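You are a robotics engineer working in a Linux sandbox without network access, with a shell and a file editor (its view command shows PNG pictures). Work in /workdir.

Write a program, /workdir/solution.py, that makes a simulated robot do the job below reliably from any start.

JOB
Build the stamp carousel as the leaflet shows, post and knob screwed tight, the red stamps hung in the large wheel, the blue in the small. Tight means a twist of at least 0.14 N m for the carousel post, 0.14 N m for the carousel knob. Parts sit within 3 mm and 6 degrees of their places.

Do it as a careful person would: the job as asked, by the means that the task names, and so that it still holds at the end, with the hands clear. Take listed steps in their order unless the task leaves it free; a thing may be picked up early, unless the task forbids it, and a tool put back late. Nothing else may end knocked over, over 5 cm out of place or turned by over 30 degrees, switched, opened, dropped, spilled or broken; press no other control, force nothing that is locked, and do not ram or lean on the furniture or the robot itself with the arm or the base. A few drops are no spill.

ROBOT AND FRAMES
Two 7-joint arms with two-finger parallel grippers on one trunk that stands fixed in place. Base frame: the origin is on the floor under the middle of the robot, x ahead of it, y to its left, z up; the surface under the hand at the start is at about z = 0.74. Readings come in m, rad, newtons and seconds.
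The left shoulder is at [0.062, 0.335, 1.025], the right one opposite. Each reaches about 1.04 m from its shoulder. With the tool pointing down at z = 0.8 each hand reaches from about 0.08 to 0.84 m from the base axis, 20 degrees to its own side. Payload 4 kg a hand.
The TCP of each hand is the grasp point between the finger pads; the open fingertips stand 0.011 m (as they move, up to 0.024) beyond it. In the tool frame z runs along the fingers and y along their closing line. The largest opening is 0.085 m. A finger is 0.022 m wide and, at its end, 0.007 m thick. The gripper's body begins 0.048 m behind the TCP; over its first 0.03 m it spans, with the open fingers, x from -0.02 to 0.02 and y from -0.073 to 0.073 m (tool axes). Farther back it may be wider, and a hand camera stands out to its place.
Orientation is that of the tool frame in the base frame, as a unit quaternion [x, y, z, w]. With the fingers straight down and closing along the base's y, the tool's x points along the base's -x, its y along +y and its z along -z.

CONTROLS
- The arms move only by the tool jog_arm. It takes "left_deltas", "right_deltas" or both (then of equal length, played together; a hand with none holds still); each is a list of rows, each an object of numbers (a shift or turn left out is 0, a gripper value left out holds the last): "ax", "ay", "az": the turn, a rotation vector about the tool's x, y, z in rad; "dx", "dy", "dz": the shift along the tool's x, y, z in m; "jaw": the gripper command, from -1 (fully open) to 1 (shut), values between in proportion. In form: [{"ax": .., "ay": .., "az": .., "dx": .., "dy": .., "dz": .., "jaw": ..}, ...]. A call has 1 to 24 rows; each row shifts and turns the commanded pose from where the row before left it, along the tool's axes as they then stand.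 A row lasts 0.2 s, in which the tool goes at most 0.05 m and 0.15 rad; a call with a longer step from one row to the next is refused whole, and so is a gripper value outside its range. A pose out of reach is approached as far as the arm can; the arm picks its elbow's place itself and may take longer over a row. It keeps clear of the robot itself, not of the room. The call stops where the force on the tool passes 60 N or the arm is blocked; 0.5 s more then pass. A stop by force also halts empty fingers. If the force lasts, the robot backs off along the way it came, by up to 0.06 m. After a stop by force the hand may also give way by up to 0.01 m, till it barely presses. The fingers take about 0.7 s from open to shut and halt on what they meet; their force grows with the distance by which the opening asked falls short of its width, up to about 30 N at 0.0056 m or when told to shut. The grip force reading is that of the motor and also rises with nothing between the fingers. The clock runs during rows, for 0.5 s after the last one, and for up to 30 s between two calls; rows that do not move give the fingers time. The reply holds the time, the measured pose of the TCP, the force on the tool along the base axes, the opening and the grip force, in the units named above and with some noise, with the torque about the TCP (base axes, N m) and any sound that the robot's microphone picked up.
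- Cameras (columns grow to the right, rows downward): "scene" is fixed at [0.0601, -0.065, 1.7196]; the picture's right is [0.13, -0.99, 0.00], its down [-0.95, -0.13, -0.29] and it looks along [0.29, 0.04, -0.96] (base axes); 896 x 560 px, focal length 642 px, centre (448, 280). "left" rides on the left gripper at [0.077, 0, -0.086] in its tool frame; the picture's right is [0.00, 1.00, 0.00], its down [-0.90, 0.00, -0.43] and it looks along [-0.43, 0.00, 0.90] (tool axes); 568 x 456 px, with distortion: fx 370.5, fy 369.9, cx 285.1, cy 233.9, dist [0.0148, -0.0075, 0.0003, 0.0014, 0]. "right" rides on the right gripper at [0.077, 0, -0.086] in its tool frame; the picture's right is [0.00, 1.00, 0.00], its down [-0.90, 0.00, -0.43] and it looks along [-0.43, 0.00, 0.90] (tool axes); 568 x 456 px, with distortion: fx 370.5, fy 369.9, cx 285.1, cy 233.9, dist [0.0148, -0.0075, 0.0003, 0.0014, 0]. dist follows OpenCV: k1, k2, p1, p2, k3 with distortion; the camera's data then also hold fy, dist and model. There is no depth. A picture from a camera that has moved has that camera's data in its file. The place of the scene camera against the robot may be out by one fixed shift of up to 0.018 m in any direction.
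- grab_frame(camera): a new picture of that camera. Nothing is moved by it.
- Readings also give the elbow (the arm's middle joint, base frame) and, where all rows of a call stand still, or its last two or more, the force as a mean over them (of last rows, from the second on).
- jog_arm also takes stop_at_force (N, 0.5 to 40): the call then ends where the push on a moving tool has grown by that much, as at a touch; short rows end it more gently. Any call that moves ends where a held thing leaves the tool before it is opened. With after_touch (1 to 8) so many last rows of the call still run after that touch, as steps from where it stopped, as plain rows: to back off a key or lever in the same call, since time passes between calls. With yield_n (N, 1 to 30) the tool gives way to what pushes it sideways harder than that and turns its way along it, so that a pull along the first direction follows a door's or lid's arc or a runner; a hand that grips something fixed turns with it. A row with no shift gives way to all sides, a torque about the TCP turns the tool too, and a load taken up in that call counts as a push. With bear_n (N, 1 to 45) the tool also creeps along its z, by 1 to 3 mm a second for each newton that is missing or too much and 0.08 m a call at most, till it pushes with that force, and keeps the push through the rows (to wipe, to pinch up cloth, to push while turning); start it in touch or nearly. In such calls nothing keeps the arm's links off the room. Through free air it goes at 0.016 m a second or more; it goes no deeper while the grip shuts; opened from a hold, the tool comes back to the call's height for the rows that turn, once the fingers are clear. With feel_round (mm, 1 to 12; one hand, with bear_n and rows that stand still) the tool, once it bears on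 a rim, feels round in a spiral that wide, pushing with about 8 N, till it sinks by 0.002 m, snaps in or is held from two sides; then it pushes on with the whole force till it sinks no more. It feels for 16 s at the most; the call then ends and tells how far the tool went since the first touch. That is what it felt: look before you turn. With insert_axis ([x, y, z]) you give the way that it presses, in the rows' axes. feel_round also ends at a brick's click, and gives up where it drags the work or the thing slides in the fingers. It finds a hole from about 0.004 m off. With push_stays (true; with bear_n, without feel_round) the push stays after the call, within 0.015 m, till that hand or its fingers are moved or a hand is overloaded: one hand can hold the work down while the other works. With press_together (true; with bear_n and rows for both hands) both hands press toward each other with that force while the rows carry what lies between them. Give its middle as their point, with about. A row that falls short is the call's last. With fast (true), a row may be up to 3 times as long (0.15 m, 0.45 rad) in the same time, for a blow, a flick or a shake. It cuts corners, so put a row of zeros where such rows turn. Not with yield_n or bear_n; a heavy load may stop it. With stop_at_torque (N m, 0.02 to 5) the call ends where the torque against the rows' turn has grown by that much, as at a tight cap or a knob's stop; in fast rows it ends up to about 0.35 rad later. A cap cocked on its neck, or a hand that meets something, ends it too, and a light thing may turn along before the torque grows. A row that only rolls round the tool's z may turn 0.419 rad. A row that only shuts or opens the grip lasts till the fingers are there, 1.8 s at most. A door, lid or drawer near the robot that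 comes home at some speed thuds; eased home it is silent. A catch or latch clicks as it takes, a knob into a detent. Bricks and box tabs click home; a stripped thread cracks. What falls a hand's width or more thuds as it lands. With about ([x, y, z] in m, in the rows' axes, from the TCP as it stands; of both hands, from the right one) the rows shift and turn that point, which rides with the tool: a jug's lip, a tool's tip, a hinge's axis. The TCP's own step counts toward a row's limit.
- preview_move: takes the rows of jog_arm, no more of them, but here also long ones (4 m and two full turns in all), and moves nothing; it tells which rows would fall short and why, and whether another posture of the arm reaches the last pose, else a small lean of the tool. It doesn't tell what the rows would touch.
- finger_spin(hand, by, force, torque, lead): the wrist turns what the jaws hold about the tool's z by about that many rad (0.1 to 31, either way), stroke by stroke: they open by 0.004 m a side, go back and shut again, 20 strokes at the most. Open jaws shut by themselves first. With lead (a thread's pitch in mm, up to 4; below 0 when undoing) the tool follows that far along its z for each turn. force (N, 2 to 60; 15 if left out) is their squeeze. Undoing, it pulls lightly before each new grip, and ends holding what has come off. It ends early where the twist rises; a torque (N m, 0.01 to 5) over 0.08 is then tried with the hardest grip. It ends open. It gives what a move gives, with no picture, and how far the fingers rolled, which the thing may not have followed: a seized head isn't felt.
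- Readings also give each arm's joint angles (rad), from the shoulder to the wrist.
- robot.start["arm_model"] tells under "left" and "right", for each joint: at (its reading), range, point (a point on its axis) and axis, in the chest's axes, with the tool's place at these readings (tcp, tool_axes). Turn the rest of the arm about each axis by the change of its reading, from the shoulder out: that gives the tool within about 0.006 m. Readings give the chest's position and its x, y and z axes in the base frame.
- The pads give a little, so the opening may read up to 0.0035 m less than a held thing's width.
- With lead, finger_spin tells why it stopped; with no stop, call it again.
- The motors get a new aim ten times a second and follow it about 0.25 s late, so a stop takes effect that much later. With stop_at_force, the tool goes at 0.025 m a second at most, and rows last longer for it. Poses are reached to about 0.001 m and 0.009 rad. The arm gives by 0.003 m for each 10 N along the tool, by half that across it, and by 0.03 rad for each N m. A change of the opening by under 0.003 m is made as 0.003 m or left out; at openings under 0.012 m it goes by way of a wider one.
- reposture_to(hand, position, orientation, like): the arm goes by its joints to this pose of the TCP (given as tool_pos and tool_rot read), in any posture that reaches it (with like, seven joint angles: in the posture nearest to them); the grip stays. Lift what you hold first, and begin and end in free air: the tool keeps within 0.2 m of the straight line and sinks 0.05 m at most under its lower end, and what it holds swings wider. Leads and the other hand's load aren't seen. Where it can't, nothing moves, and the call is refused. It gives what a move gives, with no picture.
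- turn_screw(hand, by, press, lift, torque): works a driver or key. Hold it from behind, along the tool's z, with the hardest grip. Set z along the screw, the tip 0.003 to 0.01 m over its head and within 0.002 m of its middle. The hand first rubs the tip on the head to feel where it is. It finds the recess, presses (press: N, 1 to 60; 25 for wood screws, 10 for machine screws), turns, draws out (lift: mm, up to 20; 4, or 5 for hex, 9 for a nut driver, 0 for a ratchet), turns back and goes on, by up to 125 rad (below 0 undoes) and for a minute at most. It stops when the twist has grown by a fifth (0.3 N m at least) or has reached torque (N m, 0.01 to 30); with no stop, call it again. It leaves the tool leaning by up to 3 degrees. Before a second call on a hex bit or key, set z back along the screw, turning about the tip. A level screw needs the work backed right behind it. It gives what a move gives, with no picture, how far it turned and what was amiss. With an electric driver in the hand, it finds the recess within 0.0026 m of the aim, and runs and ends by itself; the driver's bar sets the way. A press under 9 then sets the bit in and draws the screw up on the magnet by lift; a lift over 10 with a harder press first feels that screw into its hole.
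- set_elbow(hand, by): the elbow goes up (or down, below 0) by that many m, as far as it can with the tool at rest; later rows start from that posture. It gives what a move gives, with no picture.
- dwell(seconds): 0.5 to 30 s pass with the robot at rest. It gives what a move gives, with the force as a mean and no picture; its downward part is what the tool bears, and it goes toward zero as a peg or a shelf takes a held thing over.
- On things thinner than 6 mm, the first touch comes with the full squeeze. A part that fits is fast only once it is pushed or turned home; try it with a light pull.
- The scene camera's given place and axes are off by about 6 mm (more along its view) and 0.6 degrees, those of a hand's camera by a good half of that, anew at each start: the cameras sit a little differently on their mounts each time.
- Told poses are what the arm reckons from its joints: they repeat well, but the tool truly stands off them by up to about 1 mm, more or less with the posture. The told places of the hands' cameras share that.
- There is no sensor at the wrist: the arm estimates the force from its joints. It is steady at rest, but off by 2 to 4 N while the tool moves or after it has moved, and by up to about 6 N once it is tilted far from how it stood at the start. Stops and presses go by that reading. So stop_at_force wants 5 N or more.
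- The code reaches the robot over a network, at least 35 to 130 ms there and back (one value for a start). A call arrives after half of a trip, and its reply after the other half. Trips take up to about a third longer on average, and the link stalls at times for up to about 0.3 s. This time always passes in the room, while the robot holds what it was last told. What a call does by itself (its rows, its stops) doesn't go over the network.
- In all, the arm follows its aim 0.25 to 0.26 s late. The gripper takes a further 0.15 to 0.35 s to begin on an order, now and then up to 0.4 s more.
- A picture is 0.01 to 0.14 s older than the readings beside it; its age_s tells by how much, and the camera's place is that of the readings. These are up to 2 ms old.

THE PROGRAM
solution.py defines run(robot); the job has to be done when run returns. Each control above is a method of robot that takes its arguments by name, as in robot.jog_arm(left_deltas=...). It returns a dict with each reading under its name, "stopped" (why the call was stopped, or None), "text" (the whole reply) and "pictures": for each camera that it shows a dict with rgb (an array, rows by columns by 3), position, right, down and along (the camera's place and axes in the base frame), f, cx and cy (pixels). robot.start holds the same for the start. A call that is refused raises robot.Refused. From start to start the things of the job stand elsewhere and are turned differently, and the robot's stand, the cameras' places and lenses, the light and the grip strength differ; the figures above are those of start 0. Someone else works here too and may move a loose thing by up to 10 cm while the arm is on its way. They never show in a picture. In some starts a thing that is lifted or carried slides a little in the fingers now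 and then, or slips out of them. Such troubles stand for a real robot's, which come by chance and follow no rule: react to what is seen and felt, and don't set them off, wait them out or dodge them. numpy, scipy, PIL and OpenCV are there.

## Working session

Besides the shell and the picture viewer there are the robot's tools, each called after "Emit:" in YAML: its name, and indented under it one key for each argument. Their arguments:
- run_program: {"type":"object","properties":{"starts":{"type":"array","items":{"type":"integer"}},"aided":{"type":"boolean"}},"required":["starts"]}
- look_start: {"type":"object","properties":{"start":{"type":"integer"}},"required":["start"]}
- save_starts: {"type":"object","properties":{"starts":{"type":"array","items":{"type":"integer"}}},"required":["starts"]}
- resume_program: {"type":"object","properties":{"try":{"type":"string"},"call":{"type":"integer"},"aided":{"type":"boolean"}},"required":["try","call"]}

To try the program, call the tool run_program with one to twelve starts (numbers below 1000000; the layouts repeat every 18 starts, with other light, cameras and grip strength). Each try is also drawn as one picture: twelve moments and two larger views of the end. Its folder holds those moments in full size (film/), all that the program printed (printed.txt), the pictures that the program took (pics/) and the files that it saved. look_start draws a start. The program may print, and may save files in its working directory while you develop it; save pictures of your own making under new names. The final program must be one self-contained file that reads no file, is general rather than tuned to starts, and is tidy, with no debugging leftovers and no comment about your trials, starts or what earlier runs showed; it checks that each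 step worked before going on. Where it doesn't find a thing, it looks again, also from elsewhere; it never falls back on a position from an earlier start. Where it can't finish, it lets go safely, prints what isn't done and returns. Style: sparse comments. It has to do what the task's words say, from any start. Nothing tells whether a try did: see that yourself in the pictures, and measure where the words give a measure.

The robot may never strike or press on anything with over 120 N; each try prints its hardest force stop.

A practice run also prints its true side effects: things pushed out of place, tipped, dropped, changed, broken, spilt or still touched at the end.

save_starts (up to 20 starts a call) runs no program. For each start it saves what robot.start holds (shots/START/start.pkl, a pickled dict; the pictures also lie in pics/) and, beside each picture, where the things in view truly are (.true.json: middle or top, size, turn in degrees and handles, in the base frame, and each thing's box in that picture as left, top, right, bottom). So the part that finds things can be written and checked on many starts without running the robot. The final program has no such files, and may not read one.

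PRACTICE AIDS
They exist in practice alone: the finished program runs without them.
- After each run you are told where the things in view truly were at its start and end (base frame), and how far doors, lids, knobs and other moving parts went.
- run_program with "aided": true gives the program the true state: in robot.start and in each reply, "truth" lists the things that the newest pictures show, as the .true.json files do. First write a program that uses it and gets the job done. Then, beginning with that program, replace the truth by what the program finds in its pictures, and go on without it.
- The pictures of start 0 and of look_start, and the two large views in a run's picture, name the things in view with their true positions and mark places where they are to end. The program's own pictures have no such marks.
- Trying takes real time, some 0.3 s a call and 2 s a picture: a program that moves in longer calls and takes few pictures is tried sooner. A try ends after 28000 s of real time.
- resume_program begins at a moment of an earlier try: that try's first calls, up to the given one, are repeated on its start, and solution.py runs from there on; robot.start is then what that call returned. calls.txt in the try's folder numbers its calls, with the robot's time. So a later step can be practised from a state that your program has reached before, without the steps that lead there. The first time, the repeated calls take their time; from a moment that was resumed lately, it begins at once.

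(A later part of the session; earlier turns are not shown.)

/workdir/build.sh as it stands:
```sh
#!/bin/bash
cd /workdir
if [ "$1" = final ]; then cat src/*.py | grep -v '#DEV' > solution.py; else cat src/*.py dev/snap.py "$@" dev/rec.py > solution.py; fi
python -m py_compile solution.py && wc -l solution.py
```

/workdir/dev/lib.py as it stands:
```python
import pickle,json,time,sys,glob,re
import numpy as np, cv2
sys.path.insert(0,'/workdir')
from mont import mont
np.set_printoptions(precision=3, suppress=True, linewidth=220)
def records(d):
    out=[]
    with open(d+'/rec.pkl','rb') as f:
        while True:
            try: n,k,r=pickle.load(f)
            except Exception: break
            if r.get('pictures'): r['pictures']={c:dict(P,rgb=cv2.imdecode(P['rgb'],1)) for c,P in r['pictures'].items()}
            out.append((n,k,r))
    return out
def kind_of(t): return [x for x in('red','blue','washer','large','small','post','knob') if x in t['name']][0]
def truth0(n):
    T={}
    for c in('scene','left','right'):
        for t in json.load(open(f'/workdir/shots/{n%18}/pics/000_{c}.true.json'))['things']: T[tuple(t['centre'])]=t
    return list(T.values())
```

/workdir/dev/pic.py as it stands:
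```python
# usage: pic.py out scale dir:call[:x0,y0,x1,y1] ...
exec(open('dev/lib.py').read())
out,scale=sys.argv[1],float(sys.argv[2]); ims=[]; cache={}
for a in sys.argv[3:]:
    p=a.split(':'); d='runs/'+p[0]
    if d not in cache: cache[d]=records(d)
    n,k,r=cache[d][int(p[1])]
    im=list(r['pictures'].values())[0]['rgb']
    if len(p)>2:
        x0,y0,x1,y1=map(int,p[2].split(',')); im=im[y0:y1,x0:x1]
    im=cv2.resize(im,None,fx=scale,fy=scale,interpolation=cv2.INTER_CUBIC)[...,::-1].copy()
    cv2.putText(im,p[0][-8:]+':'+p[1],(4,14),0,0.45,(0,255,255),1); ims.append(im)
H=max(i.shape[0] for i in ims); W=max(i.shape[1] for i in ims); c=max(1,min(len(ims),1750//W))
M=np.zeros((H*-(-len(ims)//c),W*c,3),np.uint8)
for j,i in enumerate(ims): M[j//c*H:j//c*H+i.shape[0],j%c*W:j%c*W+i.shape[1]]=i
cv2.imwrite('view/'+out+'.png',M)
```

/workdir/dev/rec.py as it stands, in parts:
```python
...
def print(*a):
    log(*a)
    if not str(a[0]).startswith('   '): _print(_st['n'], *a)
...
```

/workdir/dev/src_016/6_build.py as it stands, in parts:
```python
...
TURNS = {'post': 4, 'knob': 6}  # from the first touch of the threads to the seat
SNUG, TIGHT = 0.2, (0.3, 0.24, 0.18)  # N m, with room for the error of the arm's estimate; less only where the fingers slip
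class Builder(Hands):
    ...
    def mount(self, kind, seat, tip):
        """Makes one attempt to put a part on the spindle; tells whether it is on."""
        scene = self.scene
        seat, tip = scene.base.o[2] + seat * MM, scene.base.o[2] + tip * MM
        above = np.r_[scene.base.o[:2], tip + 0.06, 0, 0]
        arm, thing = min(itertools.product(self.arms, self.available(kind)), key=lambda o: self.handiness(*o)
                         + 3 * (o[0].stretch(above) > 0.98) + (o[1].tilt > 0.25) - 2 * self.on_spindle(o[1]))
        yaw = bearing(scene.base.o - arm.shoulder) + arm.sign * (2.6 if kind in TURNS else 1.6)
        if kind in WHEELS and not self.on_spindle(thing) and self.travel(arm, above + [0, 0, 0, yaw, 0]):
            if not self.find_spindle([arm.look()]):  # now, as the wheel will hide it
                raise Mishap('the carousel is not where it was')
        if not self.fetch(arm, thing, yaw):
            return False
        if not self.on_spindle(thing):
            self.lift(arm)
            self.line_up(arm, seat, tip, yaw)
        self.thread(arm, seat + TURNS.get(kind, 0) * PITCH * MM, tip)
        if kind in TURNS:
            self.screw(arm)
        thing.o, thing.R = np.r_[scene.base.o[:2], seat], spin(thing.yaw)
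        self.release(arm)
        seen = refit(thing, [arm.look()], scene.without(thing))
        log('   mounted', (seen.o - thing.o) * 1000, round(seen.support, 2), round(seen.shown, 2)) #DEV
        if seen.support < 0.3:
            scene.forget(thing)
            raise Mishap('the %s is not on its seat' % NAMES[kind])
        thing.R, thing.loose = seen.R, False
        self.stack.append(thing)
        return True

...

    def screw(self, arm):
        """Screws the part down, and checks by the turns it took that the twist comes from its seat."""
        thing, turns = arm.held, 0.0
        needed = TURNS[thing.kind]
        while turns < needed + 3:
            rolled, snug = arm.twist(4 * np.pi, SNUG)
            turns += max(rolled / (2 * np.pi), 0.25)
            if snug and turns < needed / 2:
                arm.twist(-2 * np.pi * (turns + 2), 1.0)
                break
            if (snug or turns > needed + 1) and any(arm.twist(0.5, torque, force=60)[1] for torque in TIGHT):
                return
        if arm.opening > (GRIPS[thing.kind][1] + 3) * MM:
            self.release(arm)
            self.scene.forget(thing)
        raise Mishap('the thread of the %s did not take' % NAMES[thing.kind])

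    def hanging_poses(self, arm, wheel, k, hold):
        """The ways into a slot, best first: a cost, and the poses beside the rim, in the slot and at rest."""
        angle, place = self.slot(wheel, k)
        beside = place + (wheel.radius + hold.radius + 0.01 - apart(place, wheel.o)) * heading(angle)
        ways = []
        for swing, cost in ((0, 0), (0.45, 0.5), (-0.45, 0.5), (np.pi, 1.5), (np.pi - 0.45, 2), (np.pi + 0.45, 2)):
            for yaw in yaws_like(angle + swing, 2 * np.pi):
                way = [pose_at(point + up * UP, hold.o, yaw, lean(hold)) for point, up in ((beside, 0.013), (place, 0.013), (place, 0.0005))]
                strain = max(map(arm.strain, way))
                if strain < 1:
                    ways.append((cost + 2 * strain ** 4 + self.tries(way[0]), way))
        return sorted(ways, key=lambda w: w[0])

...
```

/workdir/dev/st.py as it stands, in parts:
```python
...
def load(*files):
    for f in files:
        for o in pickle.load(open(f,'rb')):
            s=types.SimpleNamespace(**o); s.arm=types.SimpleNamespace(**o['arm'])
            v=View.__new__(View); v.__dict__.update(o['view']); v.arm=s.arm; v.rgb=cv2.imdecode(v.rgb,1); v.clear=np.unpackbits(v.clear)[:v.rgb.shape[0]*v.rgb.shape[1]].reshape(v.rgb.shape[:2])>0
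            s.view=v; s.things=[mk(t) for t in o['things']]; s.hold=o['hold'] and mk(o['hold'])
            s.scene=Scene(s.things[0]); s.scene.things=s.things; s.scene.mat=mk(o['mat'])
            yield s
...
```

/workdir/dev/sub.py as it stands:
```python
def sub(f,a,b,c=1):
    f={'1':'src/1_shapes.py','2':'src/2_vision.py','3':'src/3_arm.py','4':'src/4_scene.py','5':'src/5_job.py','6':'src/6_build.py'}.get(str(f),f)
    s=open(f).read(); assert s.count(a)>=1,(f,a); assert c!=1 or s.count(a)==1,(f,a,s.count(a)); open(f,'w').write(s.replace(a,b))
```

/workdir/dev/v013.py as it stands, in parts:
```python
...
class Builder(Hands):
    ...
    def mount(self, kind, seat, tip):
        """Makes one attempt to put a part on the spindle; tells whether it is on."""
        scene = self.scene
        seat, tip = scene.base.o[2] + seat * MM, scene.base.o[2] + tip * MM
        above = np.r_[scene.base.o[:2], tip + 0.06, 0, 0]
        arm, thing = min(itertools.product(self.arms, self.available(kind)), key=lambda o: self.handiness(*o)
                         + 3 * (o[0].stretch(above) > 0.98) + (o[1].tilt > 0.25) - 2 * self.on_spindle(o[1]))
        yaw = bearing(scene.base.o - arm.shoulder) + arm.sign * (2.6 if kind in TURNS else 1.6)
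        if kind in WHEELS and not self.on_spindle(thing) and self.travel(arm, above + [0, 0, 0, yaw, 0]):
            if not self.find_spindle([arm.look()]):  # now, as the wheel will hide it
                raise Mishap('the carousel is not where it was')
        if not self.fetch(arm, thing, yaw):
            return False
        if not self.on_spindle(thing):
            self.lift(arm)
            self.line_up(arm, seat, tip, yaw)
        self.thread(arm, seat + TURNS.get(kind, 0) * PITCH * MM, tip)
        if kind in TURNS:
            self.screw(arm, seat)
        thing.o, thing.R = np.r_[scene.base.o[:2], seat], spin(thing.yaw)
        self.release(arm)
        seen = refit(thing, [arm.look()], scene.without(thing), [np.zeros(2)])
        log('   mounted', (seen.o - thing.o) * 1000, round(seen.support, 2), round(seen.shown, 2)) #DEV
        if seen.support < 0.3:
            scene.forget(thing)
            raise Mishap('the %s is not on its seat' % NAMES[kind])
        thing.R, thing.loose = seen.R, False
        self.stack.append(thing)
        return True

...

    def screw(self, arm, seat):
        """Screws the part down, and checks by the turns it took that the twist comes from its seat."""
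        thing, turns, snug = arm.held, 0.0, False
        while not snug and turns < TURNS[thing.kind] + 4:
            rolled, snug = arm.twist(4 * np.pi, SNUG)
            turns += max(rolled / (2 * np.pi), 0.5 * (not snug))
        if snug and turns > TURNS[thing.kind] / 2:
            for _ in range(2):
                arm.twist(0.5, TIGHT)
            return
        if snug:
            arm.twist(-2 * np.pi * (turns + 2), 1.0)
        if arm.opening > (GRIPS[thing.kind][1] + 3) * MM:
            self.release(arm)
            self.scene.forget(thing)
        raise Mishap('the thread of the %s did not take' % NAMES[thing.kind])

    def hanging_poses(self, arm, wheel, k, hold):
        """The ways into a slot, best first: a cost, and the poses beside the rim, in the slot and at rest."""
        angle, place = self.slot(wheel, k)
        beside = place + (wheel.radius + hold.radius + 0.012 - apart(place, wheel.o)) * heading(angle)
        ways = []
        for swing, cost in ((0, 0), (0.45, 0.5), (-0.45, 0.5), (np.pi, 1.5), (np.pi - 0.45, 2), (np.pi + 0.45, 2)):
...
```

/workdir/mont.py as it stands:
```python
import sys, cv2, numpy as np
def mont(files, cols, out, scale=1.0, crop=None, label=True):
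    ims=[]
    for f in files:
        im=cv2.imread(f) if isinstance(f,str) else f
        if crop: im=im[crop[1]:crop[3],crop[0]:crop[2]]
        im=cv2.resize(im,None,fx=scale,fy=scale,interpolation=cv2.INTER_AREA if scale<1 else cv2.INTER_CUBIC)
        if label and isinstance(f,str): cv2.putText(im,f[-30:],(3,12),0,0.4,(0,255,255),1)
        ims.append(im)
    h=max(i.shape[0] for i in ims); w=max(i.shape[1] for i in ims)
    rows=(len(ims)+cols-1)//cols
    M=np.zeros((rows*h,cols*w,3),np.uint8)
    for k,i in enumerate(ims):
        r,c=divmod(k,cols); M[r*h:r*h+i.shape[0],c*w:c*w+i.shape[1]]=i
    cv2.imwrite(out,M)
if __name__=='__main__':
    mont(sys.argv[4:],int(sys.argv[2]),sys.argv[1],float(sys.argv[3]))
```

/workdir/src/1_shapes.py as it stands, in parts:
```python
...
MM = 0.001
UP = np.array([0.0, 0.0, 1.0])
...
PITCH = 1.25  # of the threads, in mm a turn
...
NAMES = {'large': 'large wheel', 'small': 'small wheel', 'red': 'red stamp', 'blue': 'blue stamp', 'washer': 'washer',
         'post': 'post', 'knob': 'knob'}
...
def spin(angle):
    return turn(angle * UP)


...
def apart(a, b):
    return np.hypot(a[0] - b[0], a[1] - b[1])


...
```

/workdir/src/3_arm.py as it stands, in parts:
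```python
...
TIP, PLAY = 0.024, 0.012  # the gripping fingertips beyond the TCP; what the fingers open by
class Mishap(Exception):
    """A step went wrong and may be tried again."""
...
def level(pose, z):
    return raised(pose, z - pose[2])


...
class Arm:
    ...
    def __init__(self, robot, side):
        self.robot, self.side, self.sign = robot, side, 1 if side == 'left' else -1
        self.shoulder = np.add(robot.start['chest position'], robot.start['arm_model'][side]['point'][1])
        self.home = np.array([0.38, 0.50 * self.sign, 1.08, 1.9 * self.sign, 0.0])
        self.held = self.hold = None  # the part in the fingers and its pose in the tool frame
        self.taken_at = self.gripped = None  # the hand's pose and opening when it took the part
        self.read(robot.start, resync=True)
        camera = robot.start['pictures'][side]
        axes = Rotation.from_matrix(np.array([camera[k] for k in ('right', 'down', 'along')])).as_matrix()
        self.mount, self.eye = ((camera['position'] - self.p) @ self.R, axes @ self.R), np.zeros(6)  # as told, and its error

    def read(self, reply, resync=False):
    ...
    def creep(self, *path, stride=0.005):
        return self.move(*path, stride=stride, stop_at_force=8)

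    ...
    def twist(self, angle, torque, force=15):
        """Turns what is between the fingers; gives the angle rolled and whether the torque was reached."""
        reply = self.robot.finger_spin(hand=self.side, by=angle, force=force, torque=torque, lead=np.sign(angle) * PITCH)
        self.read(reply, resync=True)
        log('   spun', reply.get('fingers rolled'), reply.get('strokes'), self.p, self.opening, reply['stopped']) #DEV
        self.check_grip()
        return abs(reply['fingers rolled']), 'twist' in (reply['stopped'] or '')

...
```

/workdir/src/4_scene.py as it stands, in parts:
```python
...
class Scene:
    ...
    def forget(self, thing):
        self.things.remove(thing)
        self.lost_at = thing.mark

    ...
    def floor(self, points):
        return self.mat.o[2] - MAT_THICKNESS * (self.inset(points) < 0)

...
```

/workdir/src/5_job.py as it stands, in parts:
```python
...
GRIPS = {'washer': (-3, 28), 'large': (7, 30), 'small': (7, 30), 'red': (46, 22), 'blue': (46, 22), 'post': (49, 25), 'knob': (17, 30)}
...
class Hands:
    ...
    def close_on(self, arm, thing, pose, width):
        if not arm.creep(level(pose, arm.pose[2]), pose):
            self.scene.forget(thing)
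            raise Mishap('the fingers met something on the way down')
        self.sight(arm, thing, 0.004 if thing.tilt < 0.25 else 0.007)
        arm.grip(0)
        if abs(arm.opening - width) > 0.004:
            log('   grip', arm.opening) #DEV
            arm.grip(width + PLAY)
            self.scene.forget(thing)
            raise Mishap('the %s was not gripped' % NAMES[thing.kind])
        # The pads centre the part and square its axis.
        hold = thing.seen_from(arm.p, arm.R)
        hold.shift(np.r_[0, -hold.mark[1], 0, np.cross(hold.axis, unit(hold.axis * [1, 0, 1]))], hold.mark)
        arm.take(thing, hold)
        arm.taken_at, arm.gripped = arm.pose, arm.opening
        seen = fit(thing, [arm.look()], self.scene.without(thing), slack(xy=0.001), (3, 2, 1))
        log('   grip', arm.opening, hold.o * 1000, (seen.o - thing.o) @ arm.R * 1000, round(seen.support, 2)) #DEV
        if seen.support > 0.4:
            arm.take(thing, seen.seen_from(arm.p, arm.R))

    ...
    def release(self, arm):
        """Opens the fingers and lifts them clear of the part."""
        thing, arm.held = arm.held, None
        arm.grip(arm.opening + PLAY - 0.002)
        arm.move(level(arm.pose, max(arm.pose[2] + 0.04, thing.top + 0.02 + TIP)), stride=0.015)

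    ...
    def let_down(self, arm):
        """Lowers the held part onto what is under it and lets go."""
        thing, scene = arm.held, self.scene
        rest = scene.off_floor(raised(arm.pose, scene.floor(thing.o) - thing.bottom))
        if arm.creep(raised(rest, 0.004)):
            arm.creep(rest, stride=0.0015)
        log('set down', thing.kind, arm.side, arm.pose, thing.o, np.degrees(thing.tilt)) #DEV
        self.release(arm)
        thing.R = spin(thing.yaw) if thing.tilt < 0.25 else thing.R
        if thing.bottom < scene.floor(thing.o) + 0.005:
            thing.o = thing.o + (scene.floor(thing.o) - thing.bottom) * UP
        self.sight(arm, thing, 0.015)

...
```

```bash
cd /workdir && cp -r src dev/src_019 && cat > /tmp/e.py <<'EOF'
exec(open('dev/sub.py').read())
s=open('src/6_build.py').read()
a=s.index('    def screw(self, arm):'); b=s.index('    def hanging_poses')
new='''    def screw(self, arm, seat):
        """Screws the part down, and checks by the turns it took that the twist comes from its seat."""
        thing, (tips, width), needed = arm.held, MM * np.array(GRIPS[arm.held.kind]), TURNS[arm.held.kind]
        turns = max(0.0, needed - (thing.o[2] + MM - seat) / (PITCH * MM))  # it may have been left part way down
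        while turns < needed + 3:
            rolled, snug = arm.twist(4 * np.pi, SNUG)
            turns += max(rolled / (2 * np.pi), 0.25)
            # The fingers ride up the part as they turn it.
            arm.creep(level(arm.pose, seat + max(needed - turns, 0) * PITCH * MM + tips + TIP), stride=0.002)
            if snug and turns < needed / 2:
                for _ in range(3):
                    if arm.opening > width + 0.003:
                        arm.twist(-4 * np.pi, 1.0)
                break
            if (snug or turns > needed + 1) and any(arm.twist(0.5, torque, force=60)[1] for torque in TIGHT):
                return
        if arm.opening > width + 0.003:
            self.release(arm)
            self.scene.forget(thing)
        raise Mishap('the thread of the %s did not take' % NAMES[thing.kind])

'''
open('src/6_build.py','w').write(s[:a]+new+s[b:])
sub(6,'self.screw(arm)','self.screw(arm, seat)')
sub(5,'''        thing.R = spin(thing.yaw) if thing.tilt < 0.25 else thing.R
        if thing.bottom < scene.floor(thing.o) + 0.005:
            thing.o = thing.o + (scene.floor(thing.o) - thing.bottom) * UP
''','''        thing.R = spin(thing.yaw) if thing.tilt < 0.25 else thing.R
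        ground = arm.taken_from if apart(arm.pose, arm.taken_at) < 0.004 else scene.floor(thing.o)
        thing.o = thing.o + (ground - thing.bottom) * UP
''')
sub(5,"arm.taken_at, arm.gripped = arm.pose, arm.opening","arm.taken_at, arm.taken_from, arm.gripped = arm.pose, thing.bottom, arm.opening")
sub(3,"        self.taken_at = self.gripped = None  # the hand's pose and opening when it took the part","        self.taken_at = self.taken_from = self.gripped = None  # on taking it: the hand's pose, the part's height, the opening")
EOF
python /tmp/e.py && ./build.sh
grep -v '   try' runs/019_start102/log.txt | cut -c1-230 | grep -v -e '   slot' -e 'no way' -e '   track' | awk '$1>=132 && $1<=262'
```

```text
1677 solution.py
 132  189    sight [0.756 2.024 0.   ] 0.82 1.0
 134  192    sight [0.085 0.293 0.   ] 0.77 1.0
 136  194    grip 0.022 [ 0.574  0.    69.994] [-0.465 -0.043  0.003] 0.65
 138  195    hold [ 0.101  0.412 -0.   ] 0.0 [0.7  0.7  0.7  0.67 0.15 0.72 0.71 0.7 ] 0.5
 141  203       short left [ 0.472  0.059  0.878  1.576 -0.006] [ 0.623 -0.298 -0.497] [0.3, 0.4, 0.7] 
 141  203 Trouble: the red stamp slipped out of the fingers.
 141  203 search 0 ['red'] [0.472 0.059 0.858]
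 152  216 pick red left [0.471 0.06  0.821 1.571 0.3  ] room 0.0099 26
 153  216    sight [1.077 0.611 0.   ] 0.77 0.95
 155  219    sight [0.027 0.018 0.   ] 0.73 0.78
 157  220    grip 0.0216 [-18.323  -0.     69.386] [ 0.567 -1.406  0.172] 0.52
 159  222    hold [-16.195   1.141  -2.367] 0.258 [0.5  0.5  0.5  0.49 0.49 0.48 0.52 0.75] 0.58
 159  222 Trouble: the red stamp sits askew in the fingers.
 160  222    hold [-0.013  0.251  0.   ] 0.0 [0.79 0.79 0.79 0.75 0.77 0.78 0.67 0.79] 0.58
 164  230    hold [ 0.047  0.103 -0.   ] 0.0 [0.74 0.78 0.74 0.75 0.75 0.78 0.77 0.74] 0.58
 166  234 set down red left [0.475 0.107 0.825 1.571 0.559] [0.474 0.099 0.749] 0.28823777775854675
 169  236    sight [-2.095 -6.872  0.   ] 0.13 1.0
 169  236 Trouble: the red stamp is not where it was.
 170  240 search 0 ['red'] [0.474 0.099 0.799]
 181  253 pick red left [ 0.396  0.219  0.819  1.309 -0.   ] room 0.03 22
 182  253    sight [0.351 1.22  0.   ] 0.88 1.0
 184  256    sight [0.094 0.147 0.   ] 0.83 1.0
 186  258    grip 0.0216 [-0.672  0.    69.8  ] [-0.104 -0.091  0.   ] 0.84
 188  259    hold [-0.012 -0.003  0.   ] 0.0 [0.86 0.86 0.86 0.86 0.14 0.86 0.86 0.86] 0.5
 191  264       short left [0.387 0.008 0.878 2.623 0.   ] [ 42.828  96.238 -29.5  ] [0.1, 1.6, -0.8] 
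 191  264 Trouble: the red stamp slipped out of the fingers.
 191  264 search 0 ['red'] [0.43  0.105 0.829]
 202  280 pick red left [ 0.329  0.18   0.819  2.618 -0.   ] room 0.03 22
 203  280    sight [-1.083 -1.371  0.   ] 0.86 1.0
 205  282    sight [0.144 0.087 0.   ] 0.85 1.0
 207  284    grip 0.022 [-0.344 -0.    70.299] [-0.112 -0.409 -0.001] 0.82
 209  286    hold [-0.031  0.022  0.   ] 0.0 [0.82 0.82 0.82 0.82 0.82 0.82 0.82 0.82] 0.52
 212  290    hold [0.007 0.054 0.   ] 0.0 [0.82 0.82 0.82 0.82 0.12 0.82 0.82 0.82] 0.51
 214  295 hang red 2 left [ 0.421 -0.011  0.866  2.623  0.002] off [ 0.583 -0.583  0.501] [0.9, 1.1, 1.0]
 217  298    hung [ 1.016 -0.085  0.   ] 0.75 0.6
 219  302 pick red left [ 0.473  0.085  0.819  2.094 -0.   ] room 0.0159 13
 220  302    sight [-0.129  0.563  0.   ] 0.86 1.0
 222  304    sight [-0.018  0.114  0.   ] 0.82 1.0
 224  306    grip 0.022 [-0.539 -0.    70.   ] [-0.074  0.043  0.   ] 0.84
 226  307    hold [-0.016  0.001 -0.   ] 0.0 [0.84 0.85 0.85 0.19 0.18 0.83 0.83 0.84] 0.51
 229  311    hold [ 0.006 -0.002  0.   ] 0.0 [0.82 0.82 0.82 0.18 0.18 0.83 0.83 0.82] 0.51
 231  316 hang red 1 left [0.473 0.019 0.866 1.581 0.001] off [ 0.844 -0.233  0.799] [0.1, 2.1, 0.7]
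 234  318    hung [ 0.149 -0.306  0.   ] 0.71 0.6
 236  322 pick red left [ 0.419  0.139  0.819  1.833 -0.   ] room 0.03 22
 237  322    sight [0.439 0.41  0.   ] 0.87 1.0
 239  325    sight [0.385 0.567 0.   ] 0.84 1.0
 241  326    grip 0.0216 [-0.845  0.    70.501] [ 0.048  0.044 -0.   ] 0.84
 243  328    hold [-0.01  -0.034  0.   ] 0.0 [0.84 0.85 0.85 0.2  0.16 0.86 0.86 0.84] 0.49
 246  334       short left [ 0.36  -0.105  0.894  3.658 -0.001] [ 67.899 183.287   0.1  ] [0.9, 0.9, -0.6] 
 246  334 Trouble: the red stamp slipped out of the fingers.
 246  334 search 0 ['red'] [0.427 0.079 0.874]
 257  348 pick red left [ 0.311  0.086  0.819  0.785 -0.   ] room 0.0243 22
 258  348    sight [-0.416 -0.621  0.   ] 0.87 1.0
 260  350    sight [0.43  0.336 0.   ] 0.87 1.0
 262  352    grip 0.022 [ 0.048  0.    69.6  ] [-0.038 -0.003  0.   ] 0.85
```

```bash
cd /workdir && grep -H Trouble runs/019_start*/log.txt | cut -c1-150 | grep -v 'thread of the knob'; grep -v '   try' runs/019_start109/log.txt | cut -c1-230 | grep -v -e '   slot' -e 'no way' -e '   track' | awk '$1>=55 && $1<=110'
```

```text
runs/019_start101/log.txt: 206  311 Trouble: the post slid in the fingers.
runs/019_start101/log.txt: 238  353 Trouble: things have moved.
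runs/019_start101/log.txt: 285  466 Trouble: the post does not go down the spindle.
runs/019_start101/log.txt: 473  868 Trouble: the knob slipped out of the fingers.
runs/019_start102/log.txt: 141  203 Trouble: the red stamp slipped out of the fingers.
runs/019_start102/log.txt: 159  222 Trouble: the red stamp sits askew in the fingers.
runs/019_start102/log.txt: 169  236 Trouble: the red stamp is not where it was.
runs/019_start102/log.txt: 191  264 Trouble: the red stamp slipped out of the fingers.
runs/019_start102/log.txt: 246  334 Trouble: the red stamp slipped out of the fingers.
runs/019_start102/log.txt: 506  984 Trouble: the knob slipped out of the fingers.
runs/019_start105/log.txt: 360  672 Trouble: the knob slipped out of the fingers.
runs/019_start106/log.txt: 135  187 Trouble: the red stamp slipped out of the fingers.
runs/019_start106/log.txt: 390  694 Trouble: the knob slipped out of the fingers.
runs/019_start107/log.txt: 312  586 Trouble: the blue stamp slipped out of the fingers.
runs/019_start108/log.txt: 293  415 Trouble: the red stamp slipped out of the fingers.
runs/019_start109/log.txt:  67   97 Trouble: the blue stamp is not where it was.
  56   82    sight [ 0.949 -0.117  0.   ] 0.83 1.0
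  58   84    grip 0.0217 [-31.693  -0.     53.236] [-0.437  0.037  0.445] 0.75
  60   85    hold [-24.372   0.314 -35.054] 1.103 [0.49 0.5  0.48 0.39 0.13 0.57 0.39 0.65] 0.58
  63   91    hold [ 5.034 -0.064  1.953] -0.227 [0.32 0.32 0.3  0.34 0.35 0.54 0.53 0.55] 0.51
  64   94       short left [ 0.388 -0.188  0.799  0.524  0.315] [ 0.144 -0.053 16.698] [0.2, 0.6, 3.2] stopped in row 5 (left hand): the force on the tool changed by as much as w
  64   94 set down blue left [ 0.388 -0.188  0.815  0.52   0.314] [ 0.425 -0.166  0.78 ] 78.04227372151334
  67   97    sight [0. 0. 0.] 0.0 1.0
  67   97 Trouble: the blue stamp is not where it was.
  68  100 search 0 ['blue'] [ 0.382 -0.191  0.79 ]
  69  105       short left [0.38 0.5  1.08 1.9  0.  ] [-1.5  1.4 -1.6] [-1.0, -0.2, 1.1] 
  80  116       short right [ 0.285 -0.158  0.88  -0.492  0.   ] [-0.627  1.257  2.2  ] [1.4, 0.4, 0.3] 
  87  119 inspected blue [ 0.368 -0.153  0.763] [-0.783 -0.585 -0.212] 102.22266668040294 0.8911642020136777
  89  124       | left hand would fall short: row 3, 4 (row 3: the arm would meet the other arm; short by 0.057 m and 0.0 rad; no clear posture reaches the last pose from here; it does with the tool turned by [-0.209, 0.07, -0.14]
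  89  124    cannot left [ 0.322 -0.188  0.843  0.641 -0.8  ] 2
  90  124       | left hand would fall short: row 3, 4 (row 3: the arm would meet the other arm; short by 0.057 m and 0.0 rad; no clear posture reaches the last pose from here; it does with the tool turned by [-0.209, 0.07, -0.14]
  90  124    cannot left [ 0.322 -0.188  0.843  3.783  0.8  ] 2
  91  124       | left hand would fall short: row 2, 3, 4 (row 2: the arm would meet the other arm; short by 0.004 m and 0.017 rad; no clear posture reaches the last pose from here; it does with the tool turned by [-0.227, -0.175,
  91  124    cannot left [ 0.32  -0.189  0.843  3.783  1.   ] 2
  93  129 pick blue right [ 0.362 -0.158  0.779 -2.5    0.   ] room 0.0227 32
  94  129    sight [-1.026 -0.016  0.   ] 0.76 0.84
  96  133    sight [-0.727 -0.151  0.   ] 0.81 0.19
  98  134    grip 0.0236 [ 6.912 -0.    14.419] [ 0.295 -0.662 -0.   ] 0.75
 100  136    hold [ 0.055 -0.13   0.   ] 0.0 [0.73 0.73 0.74 0.29 0.29 0.75 0.75 0.73] 0.16
 103  153    hold [ 0.002  0.053 -0.   ] 0.0 [0.75 0.75 0.75 0.27 0.27 0.77 0.77 0.75] 0.16
 105  156 set down blue right [ 0.403 -0.152  0.778 -1.571 -0.2  ] [ 0.403 -0.148  0.762] 91.0753081977769
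 108  159    sight [-0.27   0.507  0.   ] 0.84 0.86
```

```bash
cd /workdir && cat dev/tr.py; python - <<'EOF'
import pickle,numpy as np
R=pickle.load(open('runs/019_start102/rec.pkl','rb'))
print(type(R), len(R))
for i,r in enumerate(R):
    if 150<=i<=170:
        print(i, str(r)[:100] if not isinstance(r,(tuple,list,dict)) else (list(r.keys()) if isinstance(r,dict) else [type(x) for x in r]))
        break
EOF
```

```text
exec(open('dev/lib.py').read())
d=sys.argv[1]; a,b=int(sys.argv[2]),int(sys.argv[3]); keys=sys.argv[4:]
R=records(d)
for i in range(a,min(b+1,len(R))):
    n,k,r=R[i]
    tr=r.get('truth') or []
    if isinstance(tr,dict): tr=tr.get('things',tr)
    s=[(t['name'][-8:],t['centre'],t.get('size'),t.get('yaw', t.get('turn'))) for t in tr if any(x in t['name'] for x in keys)]
    opts={x:v for x,v in k.items() if 'deltas' not in x}
    print(i,n,opts,r.get('time'),[ (sd[0],r[sd+'_tool_pos'],r[sd+'_force']) for sd in('left','right') if sd+'_deltas' in k and sd+'_tool_pos' in r],s)
<class 'tuple'> 3
```

```bash
cd /workdir && python dev/tr.py runs/019_start102 152 169 red | cut -c1-700 | grep -v preview | sed 's/\[0.028, 0.028, 0.062\]//g' | cut -c1-420; python dev/pic.py a 1 019_start102:155 019_start102:157 019_start102:159 019_start102:164 019_start102:169
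```

```text
152 jog_arm {} 216.4 [('l', [0.4715, 0.0597, 0.8495], [-1.3, -0.9, 0.1])] [('ob stamp', [0.396, 0.22, 0.78], , -116.0), ('ob stamp', [0.328, 0.179, 0.78], , -6.0), ('ob stamp', [0.308, -0.034, 0.78], , 106.0), ('ob stamp', [0.472, 0.057, 0.78], , -32.0), ('ob stamp', [0.311, 0.085, 0.78], , 63.0), ('ob stamp', [0.574, 0.058, 0.78], , -127.0)]
153 grab_frame {'camera': 'left'} None [] [('ob stamp', [0.396, 0.22, 0.78], , -116.0), ('ob stamp', [0.328, 0.179, 0.78], , -6.0), ('ob stamp', [0.308, -0.034, 0.78], , 106.0), ('ob stamp', [0.472, 0.057, 0.78], , -32.0), ('ob stamp', [0.311, 0.085, 0.78], , 63.0), ('ob stamp', [0.574, 0.058, 0.78], , -127.0)]
154 jog_arm {'stop_at_force': 8} 218.9 [('l', [0.4717, 0.0605, 0.8204], [1.9, 0.6, -0.7])] [('ob stamp', [0.396, 0.22, 0.78], , -116.0), ('ob stamp', [0.328, 0.179, 0.78], , -6.0), ('ob stamp', [0.308, -0.034, 0.78], , 106.0), ('ob stamp', [0.472, 0.057, 0.78], , -32.0), ('ob stamp', [0.311, 0.085, 0.78], , 63.0), ('ob stamp', [0.574, 0.058, 0.78], , -127.0)]
155 grab_frame {'camera': 'left'} None [] [('ob stamp', [0.396, 0.22, 0.78], , -116.0), ('ob stamp', [0.328, 0.179, 0.78], , -6.0), ('ob stamp', [0.308, -0.034, 0.78], , 106.0), ('ob stamp', [0.472, 0.057, 0.78], , -32.0), ('ob stamp', [0.311, 0.085, 0.78], , 63.0), ('ob stamp', [0.574, 0.058, 0.78], , -127.0)]
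156 jog_arm {} 220.5 [('l', [0.4717, 0.0605, 0.8207], [1.7, 0.6, -0.4])] [('ob stamp', [0.396, 0.22, 0.78], , -116.0), ('ob stamp', [0.328, 0.179, 0.78], , -6.0), ('ob stamp', [0.308, -0.034, 0.78], , 106.0), ('ob stamp', [0.471, 0.057, 0.78], , -32.0), ('ob stamp', [0.311, 0.085, 0.78], , 63.0), ('ob stamp', [0.574, 0.058, 0.78], , -127.0)]
157 grab_frame {'camera': 'left'} None [] [('ob stamp', [0.396, 0.22, 0.78], , -116.0), ('ob stamp', [0.328, 0.179, 0.78], , -6.0), ('ob stamp', [0.308, -0.034, 0.78], , 106.0), ('ob stamp', [0.471, 0.057, 0.78], , -32.0), ('ob stamp', [0.311, 0.085, 0.78], , 63.0), ('ob stamp', [0.574, 0.058, 0.78], , -127.0)]
158 jog_arm {} 222.2 [('l', [0.4726, 0.0605, 0.8507], [2.4, 1.8, -1.0])] [('ob stamp', [0.396, 0.22, 0.78], , -116.0), ('ob stamp', [0.328, 0.179, 0.78], , -6.0), ('ob stamp', [0.308, -0.034, 0.78], , 106.0), ('ob stamp', [0.472, 0.057, 0.81], , -32.0), ('ob stamp', [0.311, 0.085, 0.78], , 63.0), ('ob stamp', [0.574, 0.058, 0.78], , -127.0)]
159 grab_frame {'camera': 'left'} None [] [('ob stamp', [0.396, 0.22, 0.78], , -116.0), ('ob stamp', [0.328, 0.179, 0.78], , -6.0), ('ob stamp', [0.308, -0.034, 0.78], , 106.0), ('ob stamp', [0.472, 0.057, 0.81], , -32.0), ('ob stamp', [0.311, 0.085, 0.78], , 63.0), ('ob stamp', [0.574, 0.058, 0.78], , -127.0)]
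160 grab_frame {'camera': 'left'} None [] [('ob stamp', [0.396, 0.22, 0.78], , -116.0), ('ob stamp', [0.328, 0.179, 0.78], , -6.0), ('ob stamp', [0.308, -0.034, 0.78], , 106.0), ('ob stamp', [0.472, 0.057, 0.81], , -32.0), ('ob stamp', [0.311, 0.085, 0.78], , 63.0), ('ob stamp', [0.574, 0.058, 0.78], , -127.0)]
161 jog_arm {'stop_at_force': 8} 227.4 [('l', [0.4722, 0.0601, 0.9108], [0.7, 1.4, 0.0])] [('ob stamp', [0.396, 0.22, 0.78], , -116.0), ('ob stamp', [0.328, 0.179, 0.78], , -6.0), ('ob stamp', [0.308, -0.034, 0.78], , 106.0), ('ob stamp', [0.472, 0.057, 0.87], , -32.0), ('ob stamp', [0.311, 0.085, 0.78], , 63.0), ('ob stamp', [0.574, 0.058, 0.78], , -127.0)]
163 jog_arm {} 230.1 [('l', [0.474, 0.1062, 0.8532], [-0.4, 1.2, 0.1])] [('ob stamp', [0.396, 0.22, 0.78], , -116.0), ('ob stamp', [0.328, 0.179, 0.78], , -6.0), ('ob stamp', [0.308, -0.034, 0.78], , 106.0), ('ob stamp', [0.473, 0.093, 0.814], , -31.0), ('ob stamp', [0.311, 0.085, 0.78], , 63.0), ('ob stamp', [0.574, 0.058, 0.78], , -127.0)]
164 grab_frame {'camera': 'left'} None [] [('ob stamp', [0.396, 0.22, 0.78], , -116.0), ('ob stamp', [0.328, 0.179, 0.78], , -6.0), ('ob stamp', [0.308, -0.034, 0.78], , 106.0), ('ob stamp', [0.473, 0.093, 0.814], , -31.0), ('ob stamp', [0.311, 0.085, 0.78], , 63.0), ('ob stamp', [0.574, 0.058, 0.78], , -127.0)]
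165 jog_arm {'stop_at_force': 8} 232.3 [('l', [0.4741, 0.1056, 0.8281], [1.5, 1.4, 0.0])] [('ob stamp', [0.396, 0.22, 0.78], , -116.0), ('ob stamp', [0.328, 0.179, 0.78], , -6.0), ('ob stamp', [0.308, -0.034, 0.78], , 106.0), ('ob stamp', [0.473, 0.093, 0.789], , -31.0), ('ob stamp', [0.311, 0.085, 0.78], , 63.0), ('ob stamp', [0.574, 0.058, 0.78], , -127.0)]
166 jog_arm {'stop_at_force': 8} 233.7 [('l', [0.4742, 0.1055, 0.8241], [0.7, 1.1, 1.3])] [('ob stamp', [0.396, 0.22, 0.78], , -116.0), ('ob stamp', [0.328, 0.179, 0.78], , -6.0), ('ob stamp', [0.308, -0.034, 0.78], , 106.0), ('ob stamp', [0.473, 0.092, 0.785], , -31.0), ('ob stamp', [0.311, 0.085, 0.78], , 63.0), ('ob stamp', [0.574, 0.058, 0.78], , -127.0)]
167 jog_arm {} 234.7 [('l', [0.4742, 0.1055, 0.8241], [0.8, 1.2, 1.5])] [('ob stamp', [0.396, 0.22, 0.78], , -116.0), ('ob stamp', [0.328, 0.179, 0.78], , -6.0), ('ob stamp', [0.308, -0.034, 0.78], , 106.0), ('ob stamp', [0.474, 0.086, 0.78], , -33.0), ('ob stamp', [0.311, 0.085, 0.78], , 63.0), ('ob stamp', [0.574, 0.058, 0.78], , -127.0)]
168 jog_arm {} 236.1 [('l', [0.4747, 0.1055, 0.8648], [-0.2, -0.1, -0.8])] [('ob stamp', [0.396, 0.22, 0.78], , -116.0), ('ob stamp', [0.328, 0.179, 0.78], , -6.0), ('ob stamp', [0.308, -0.034, 0.78], , 106.0), ('ob stamp', [0.474, 0.086, 0.78], , -33.0), ('ob stamp', [0.311, 0.085, 0.78], , 63.0), ('ob stamp', [0.574, 0.058, 0.78], , -127.0)]
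169 grab_frame {'camera': 'left'} None [] [('ob stamp', [0.396, 0.22, 0.78], , -116.0), ('ob stamp', [0.328, 0.179, 0.78], , -6.0), ('ob stamp', [0.308, -0.034, 0.78], , 106.0), ('ob stamp', [0.474, 0.086, 0.78], , -33.0), ('ob stamp', [0.311, 0.085, 0.78], , 63.0), ('ob stamp', [0.574, 0.058, 0.78], , -127.0)]
```

View /workdir/view/a.png

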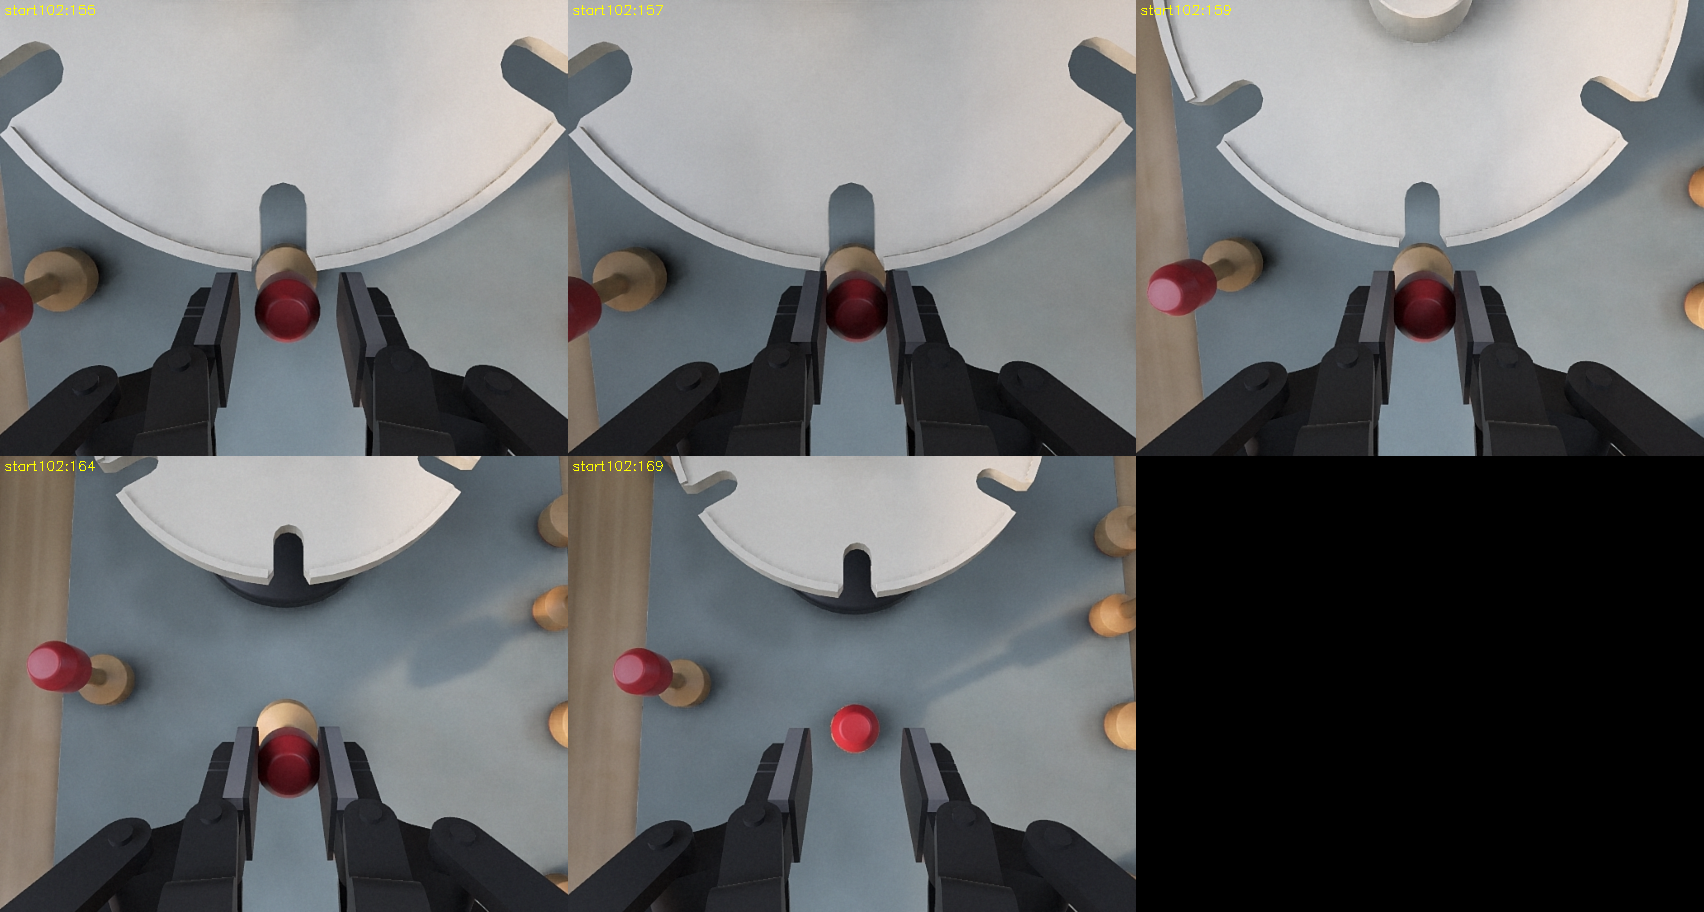

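```bash
cd /workdir && grep -v '   try' runs/019_start109/log.txt | cut -c1-230 | grep -v -e '   slot' -e 'no way' -e '   track' | awk '$1>=28 && $1<=58'; python - <<'EOF'
exec(open('dev/lib.py').read())
R=records('runs/019_start109')
for i in range(52,70):
    n,k,r=R[i]
    tr=r.get('truth') or []
    if isinstance(tr,dict): tr=tr.get('things',tr)
    print(i,n,r.get('left_tool_pos'),[ (t['centre']) for t in tr if 'stamp' in t['name'] and abs(t['centre'][0]-0.38)<0.08 and abs(t['centre'][1]+0.17)<0.07])
EOF
python dev/pic.py a 1 019_start109:56 019_start109:58 019_start109:60 019_start109:63 019_start109:67
```

```text
  40   48 first right [522.112 -38.698 749.   ]
  40   48 eye left [ 0.356  1.676 -0.492  1.742  5.572 -0.495] base [523.213 -39.866 749.   ]
  40   48 eye right [-0.066  1.692 -2.491 -1.477  0.757 -5.213] base [522.133 -38.643 749.   ]
  40   48    large [0.562 0.2   0.749] 0 0.85
  40   48    small [ 0.583 -0.274  0.749] 0 0.89
  40   48    red [0.381 0.215 0.749] 0 0.8
  40   48    red [0.43  0.084 0.749] 0 0.79
  40   48    red [0.446 0.167 0.749] 0 0.79
  40   48    red [0.65  0.042 0.749] 0 0.75
  40   48    red [0.384 0.29  0.74 ] 0 0.74
  40   48    red [0.355 0.025 0.749] 0 0.73
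  40   48    blue [ 0.389 -0.103  0.749] 0 0.84
  40   48    blue [ 0.503 -0.252  0.749] 0 0.84
  40   48    blue [ 0.62  -0.111  0.749] 0 0.78
  40   48    blue [ 0.347 -0.175  0.751] 91 0.75
  40   48    washer [ 0.537 -0.184  0.757] 0 0.78
  40   48    washer [ 0.477 -0.184  0.757] 0 0.75
  40   48    post [ 0.613 -0.179  0.749] 0 0.63
  40   48    knob [ 0.458 -0.273  0.749] 0 0.8
  50   66 inspected blue [ 0.348 -0.174  0.753] [-1.    -0.015 -0.025] 91.41878538411218 0.8459277954178331
  53   77 pick blue left [ 0.289 -0.175  0.766  0.015 -0.8  ] room 0.03 39
  54   77    sight [-0.454 -0.029  0.   ] 0.85 1.0
  56   82    sight [ 0.949 -0.117  0.   ] 0.83 1.0
  58   84    grip 0.0217 [-31.693  -0.     53.236] [-0.437  0.037  0.445] 0.75
52 preview_move None [[0.39, -0.104, 0.78], [0.318, -0.175, 0.751]]
53 jog_arm [0.2886, -0.1747, 0.8429] [[0.39, -0.104, 0.78], [0.318, -0.175, 0.751]]
54 grab_frame None [[0.39, -0.104, 0.78], [0.318, -0.175, 0.751]]
55 jog_arm [0.2883, -0.1747, 0.7673] [[0.39, -0.104, 0.78], [0.318, -0.175, 0.751]]
56 grab_frame None [[0.39, -0.104, 0.78], [0.318, -0.175, 0.751]]
57 jog_arm [0.2882, -0.1747, 0.7674] [[0.39, -0.104, 0.78], [0.318, -0.175, 0.751]]
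58 grab_frame None [[0.39, -0.104, 0.78], [0.318, -0.175, 0.751]]
59 jog_arm [0.2885, -0.1751, 0.7977] [[0.39, -0.104, 0.78], [0.318, -0.175, 0.782]]
60 grab_frame None [[0.39, -0.104, 0.78], [0.318, -0.175, 0.782]]
61 preview_move None [[0.39, -0.104, 0.78], [0.318, -0.175, 0.781]]
62 jog_arm [0.3885, -0.1875, 0.8277] [[0.39, -0.104, 0.78], [0.387, -0.188, 0.794]]
63 grab_frame None [[0.39, -0.104, 0.78], [0.387, -0.188, 0.794]]
64 jog_arm [0.3881, -0.1879, 0.8152] [[0.39, -0.104, 0.78], [0.387, -0.189, 0.781]]
65 jog_arm [0.3881, -0.1878, 0.8151] [[0.39, -0.104, 0.78], [0.344, -0.172, 0.757]]
66 jog_arm [0.3878, -0.1878, 0.8549] [[0.39, -0.104, 0.78], [0.344, -0.171, 0.757]]
67 grab_frame None [[0.39, -0.104, 0.78], [0.344, -0.171, 0.757]]
68 jog_arm [0.3884, -0.1872, 0.9159] [[0.39, -0.104, 0.78], [0.344, -0.171, 0.757]]
69 jog_arm [0.3785, 0.5014, 1.0784] [[0.39, -0.104, 0.78], [0.344, -0.171, 0.757]]
```

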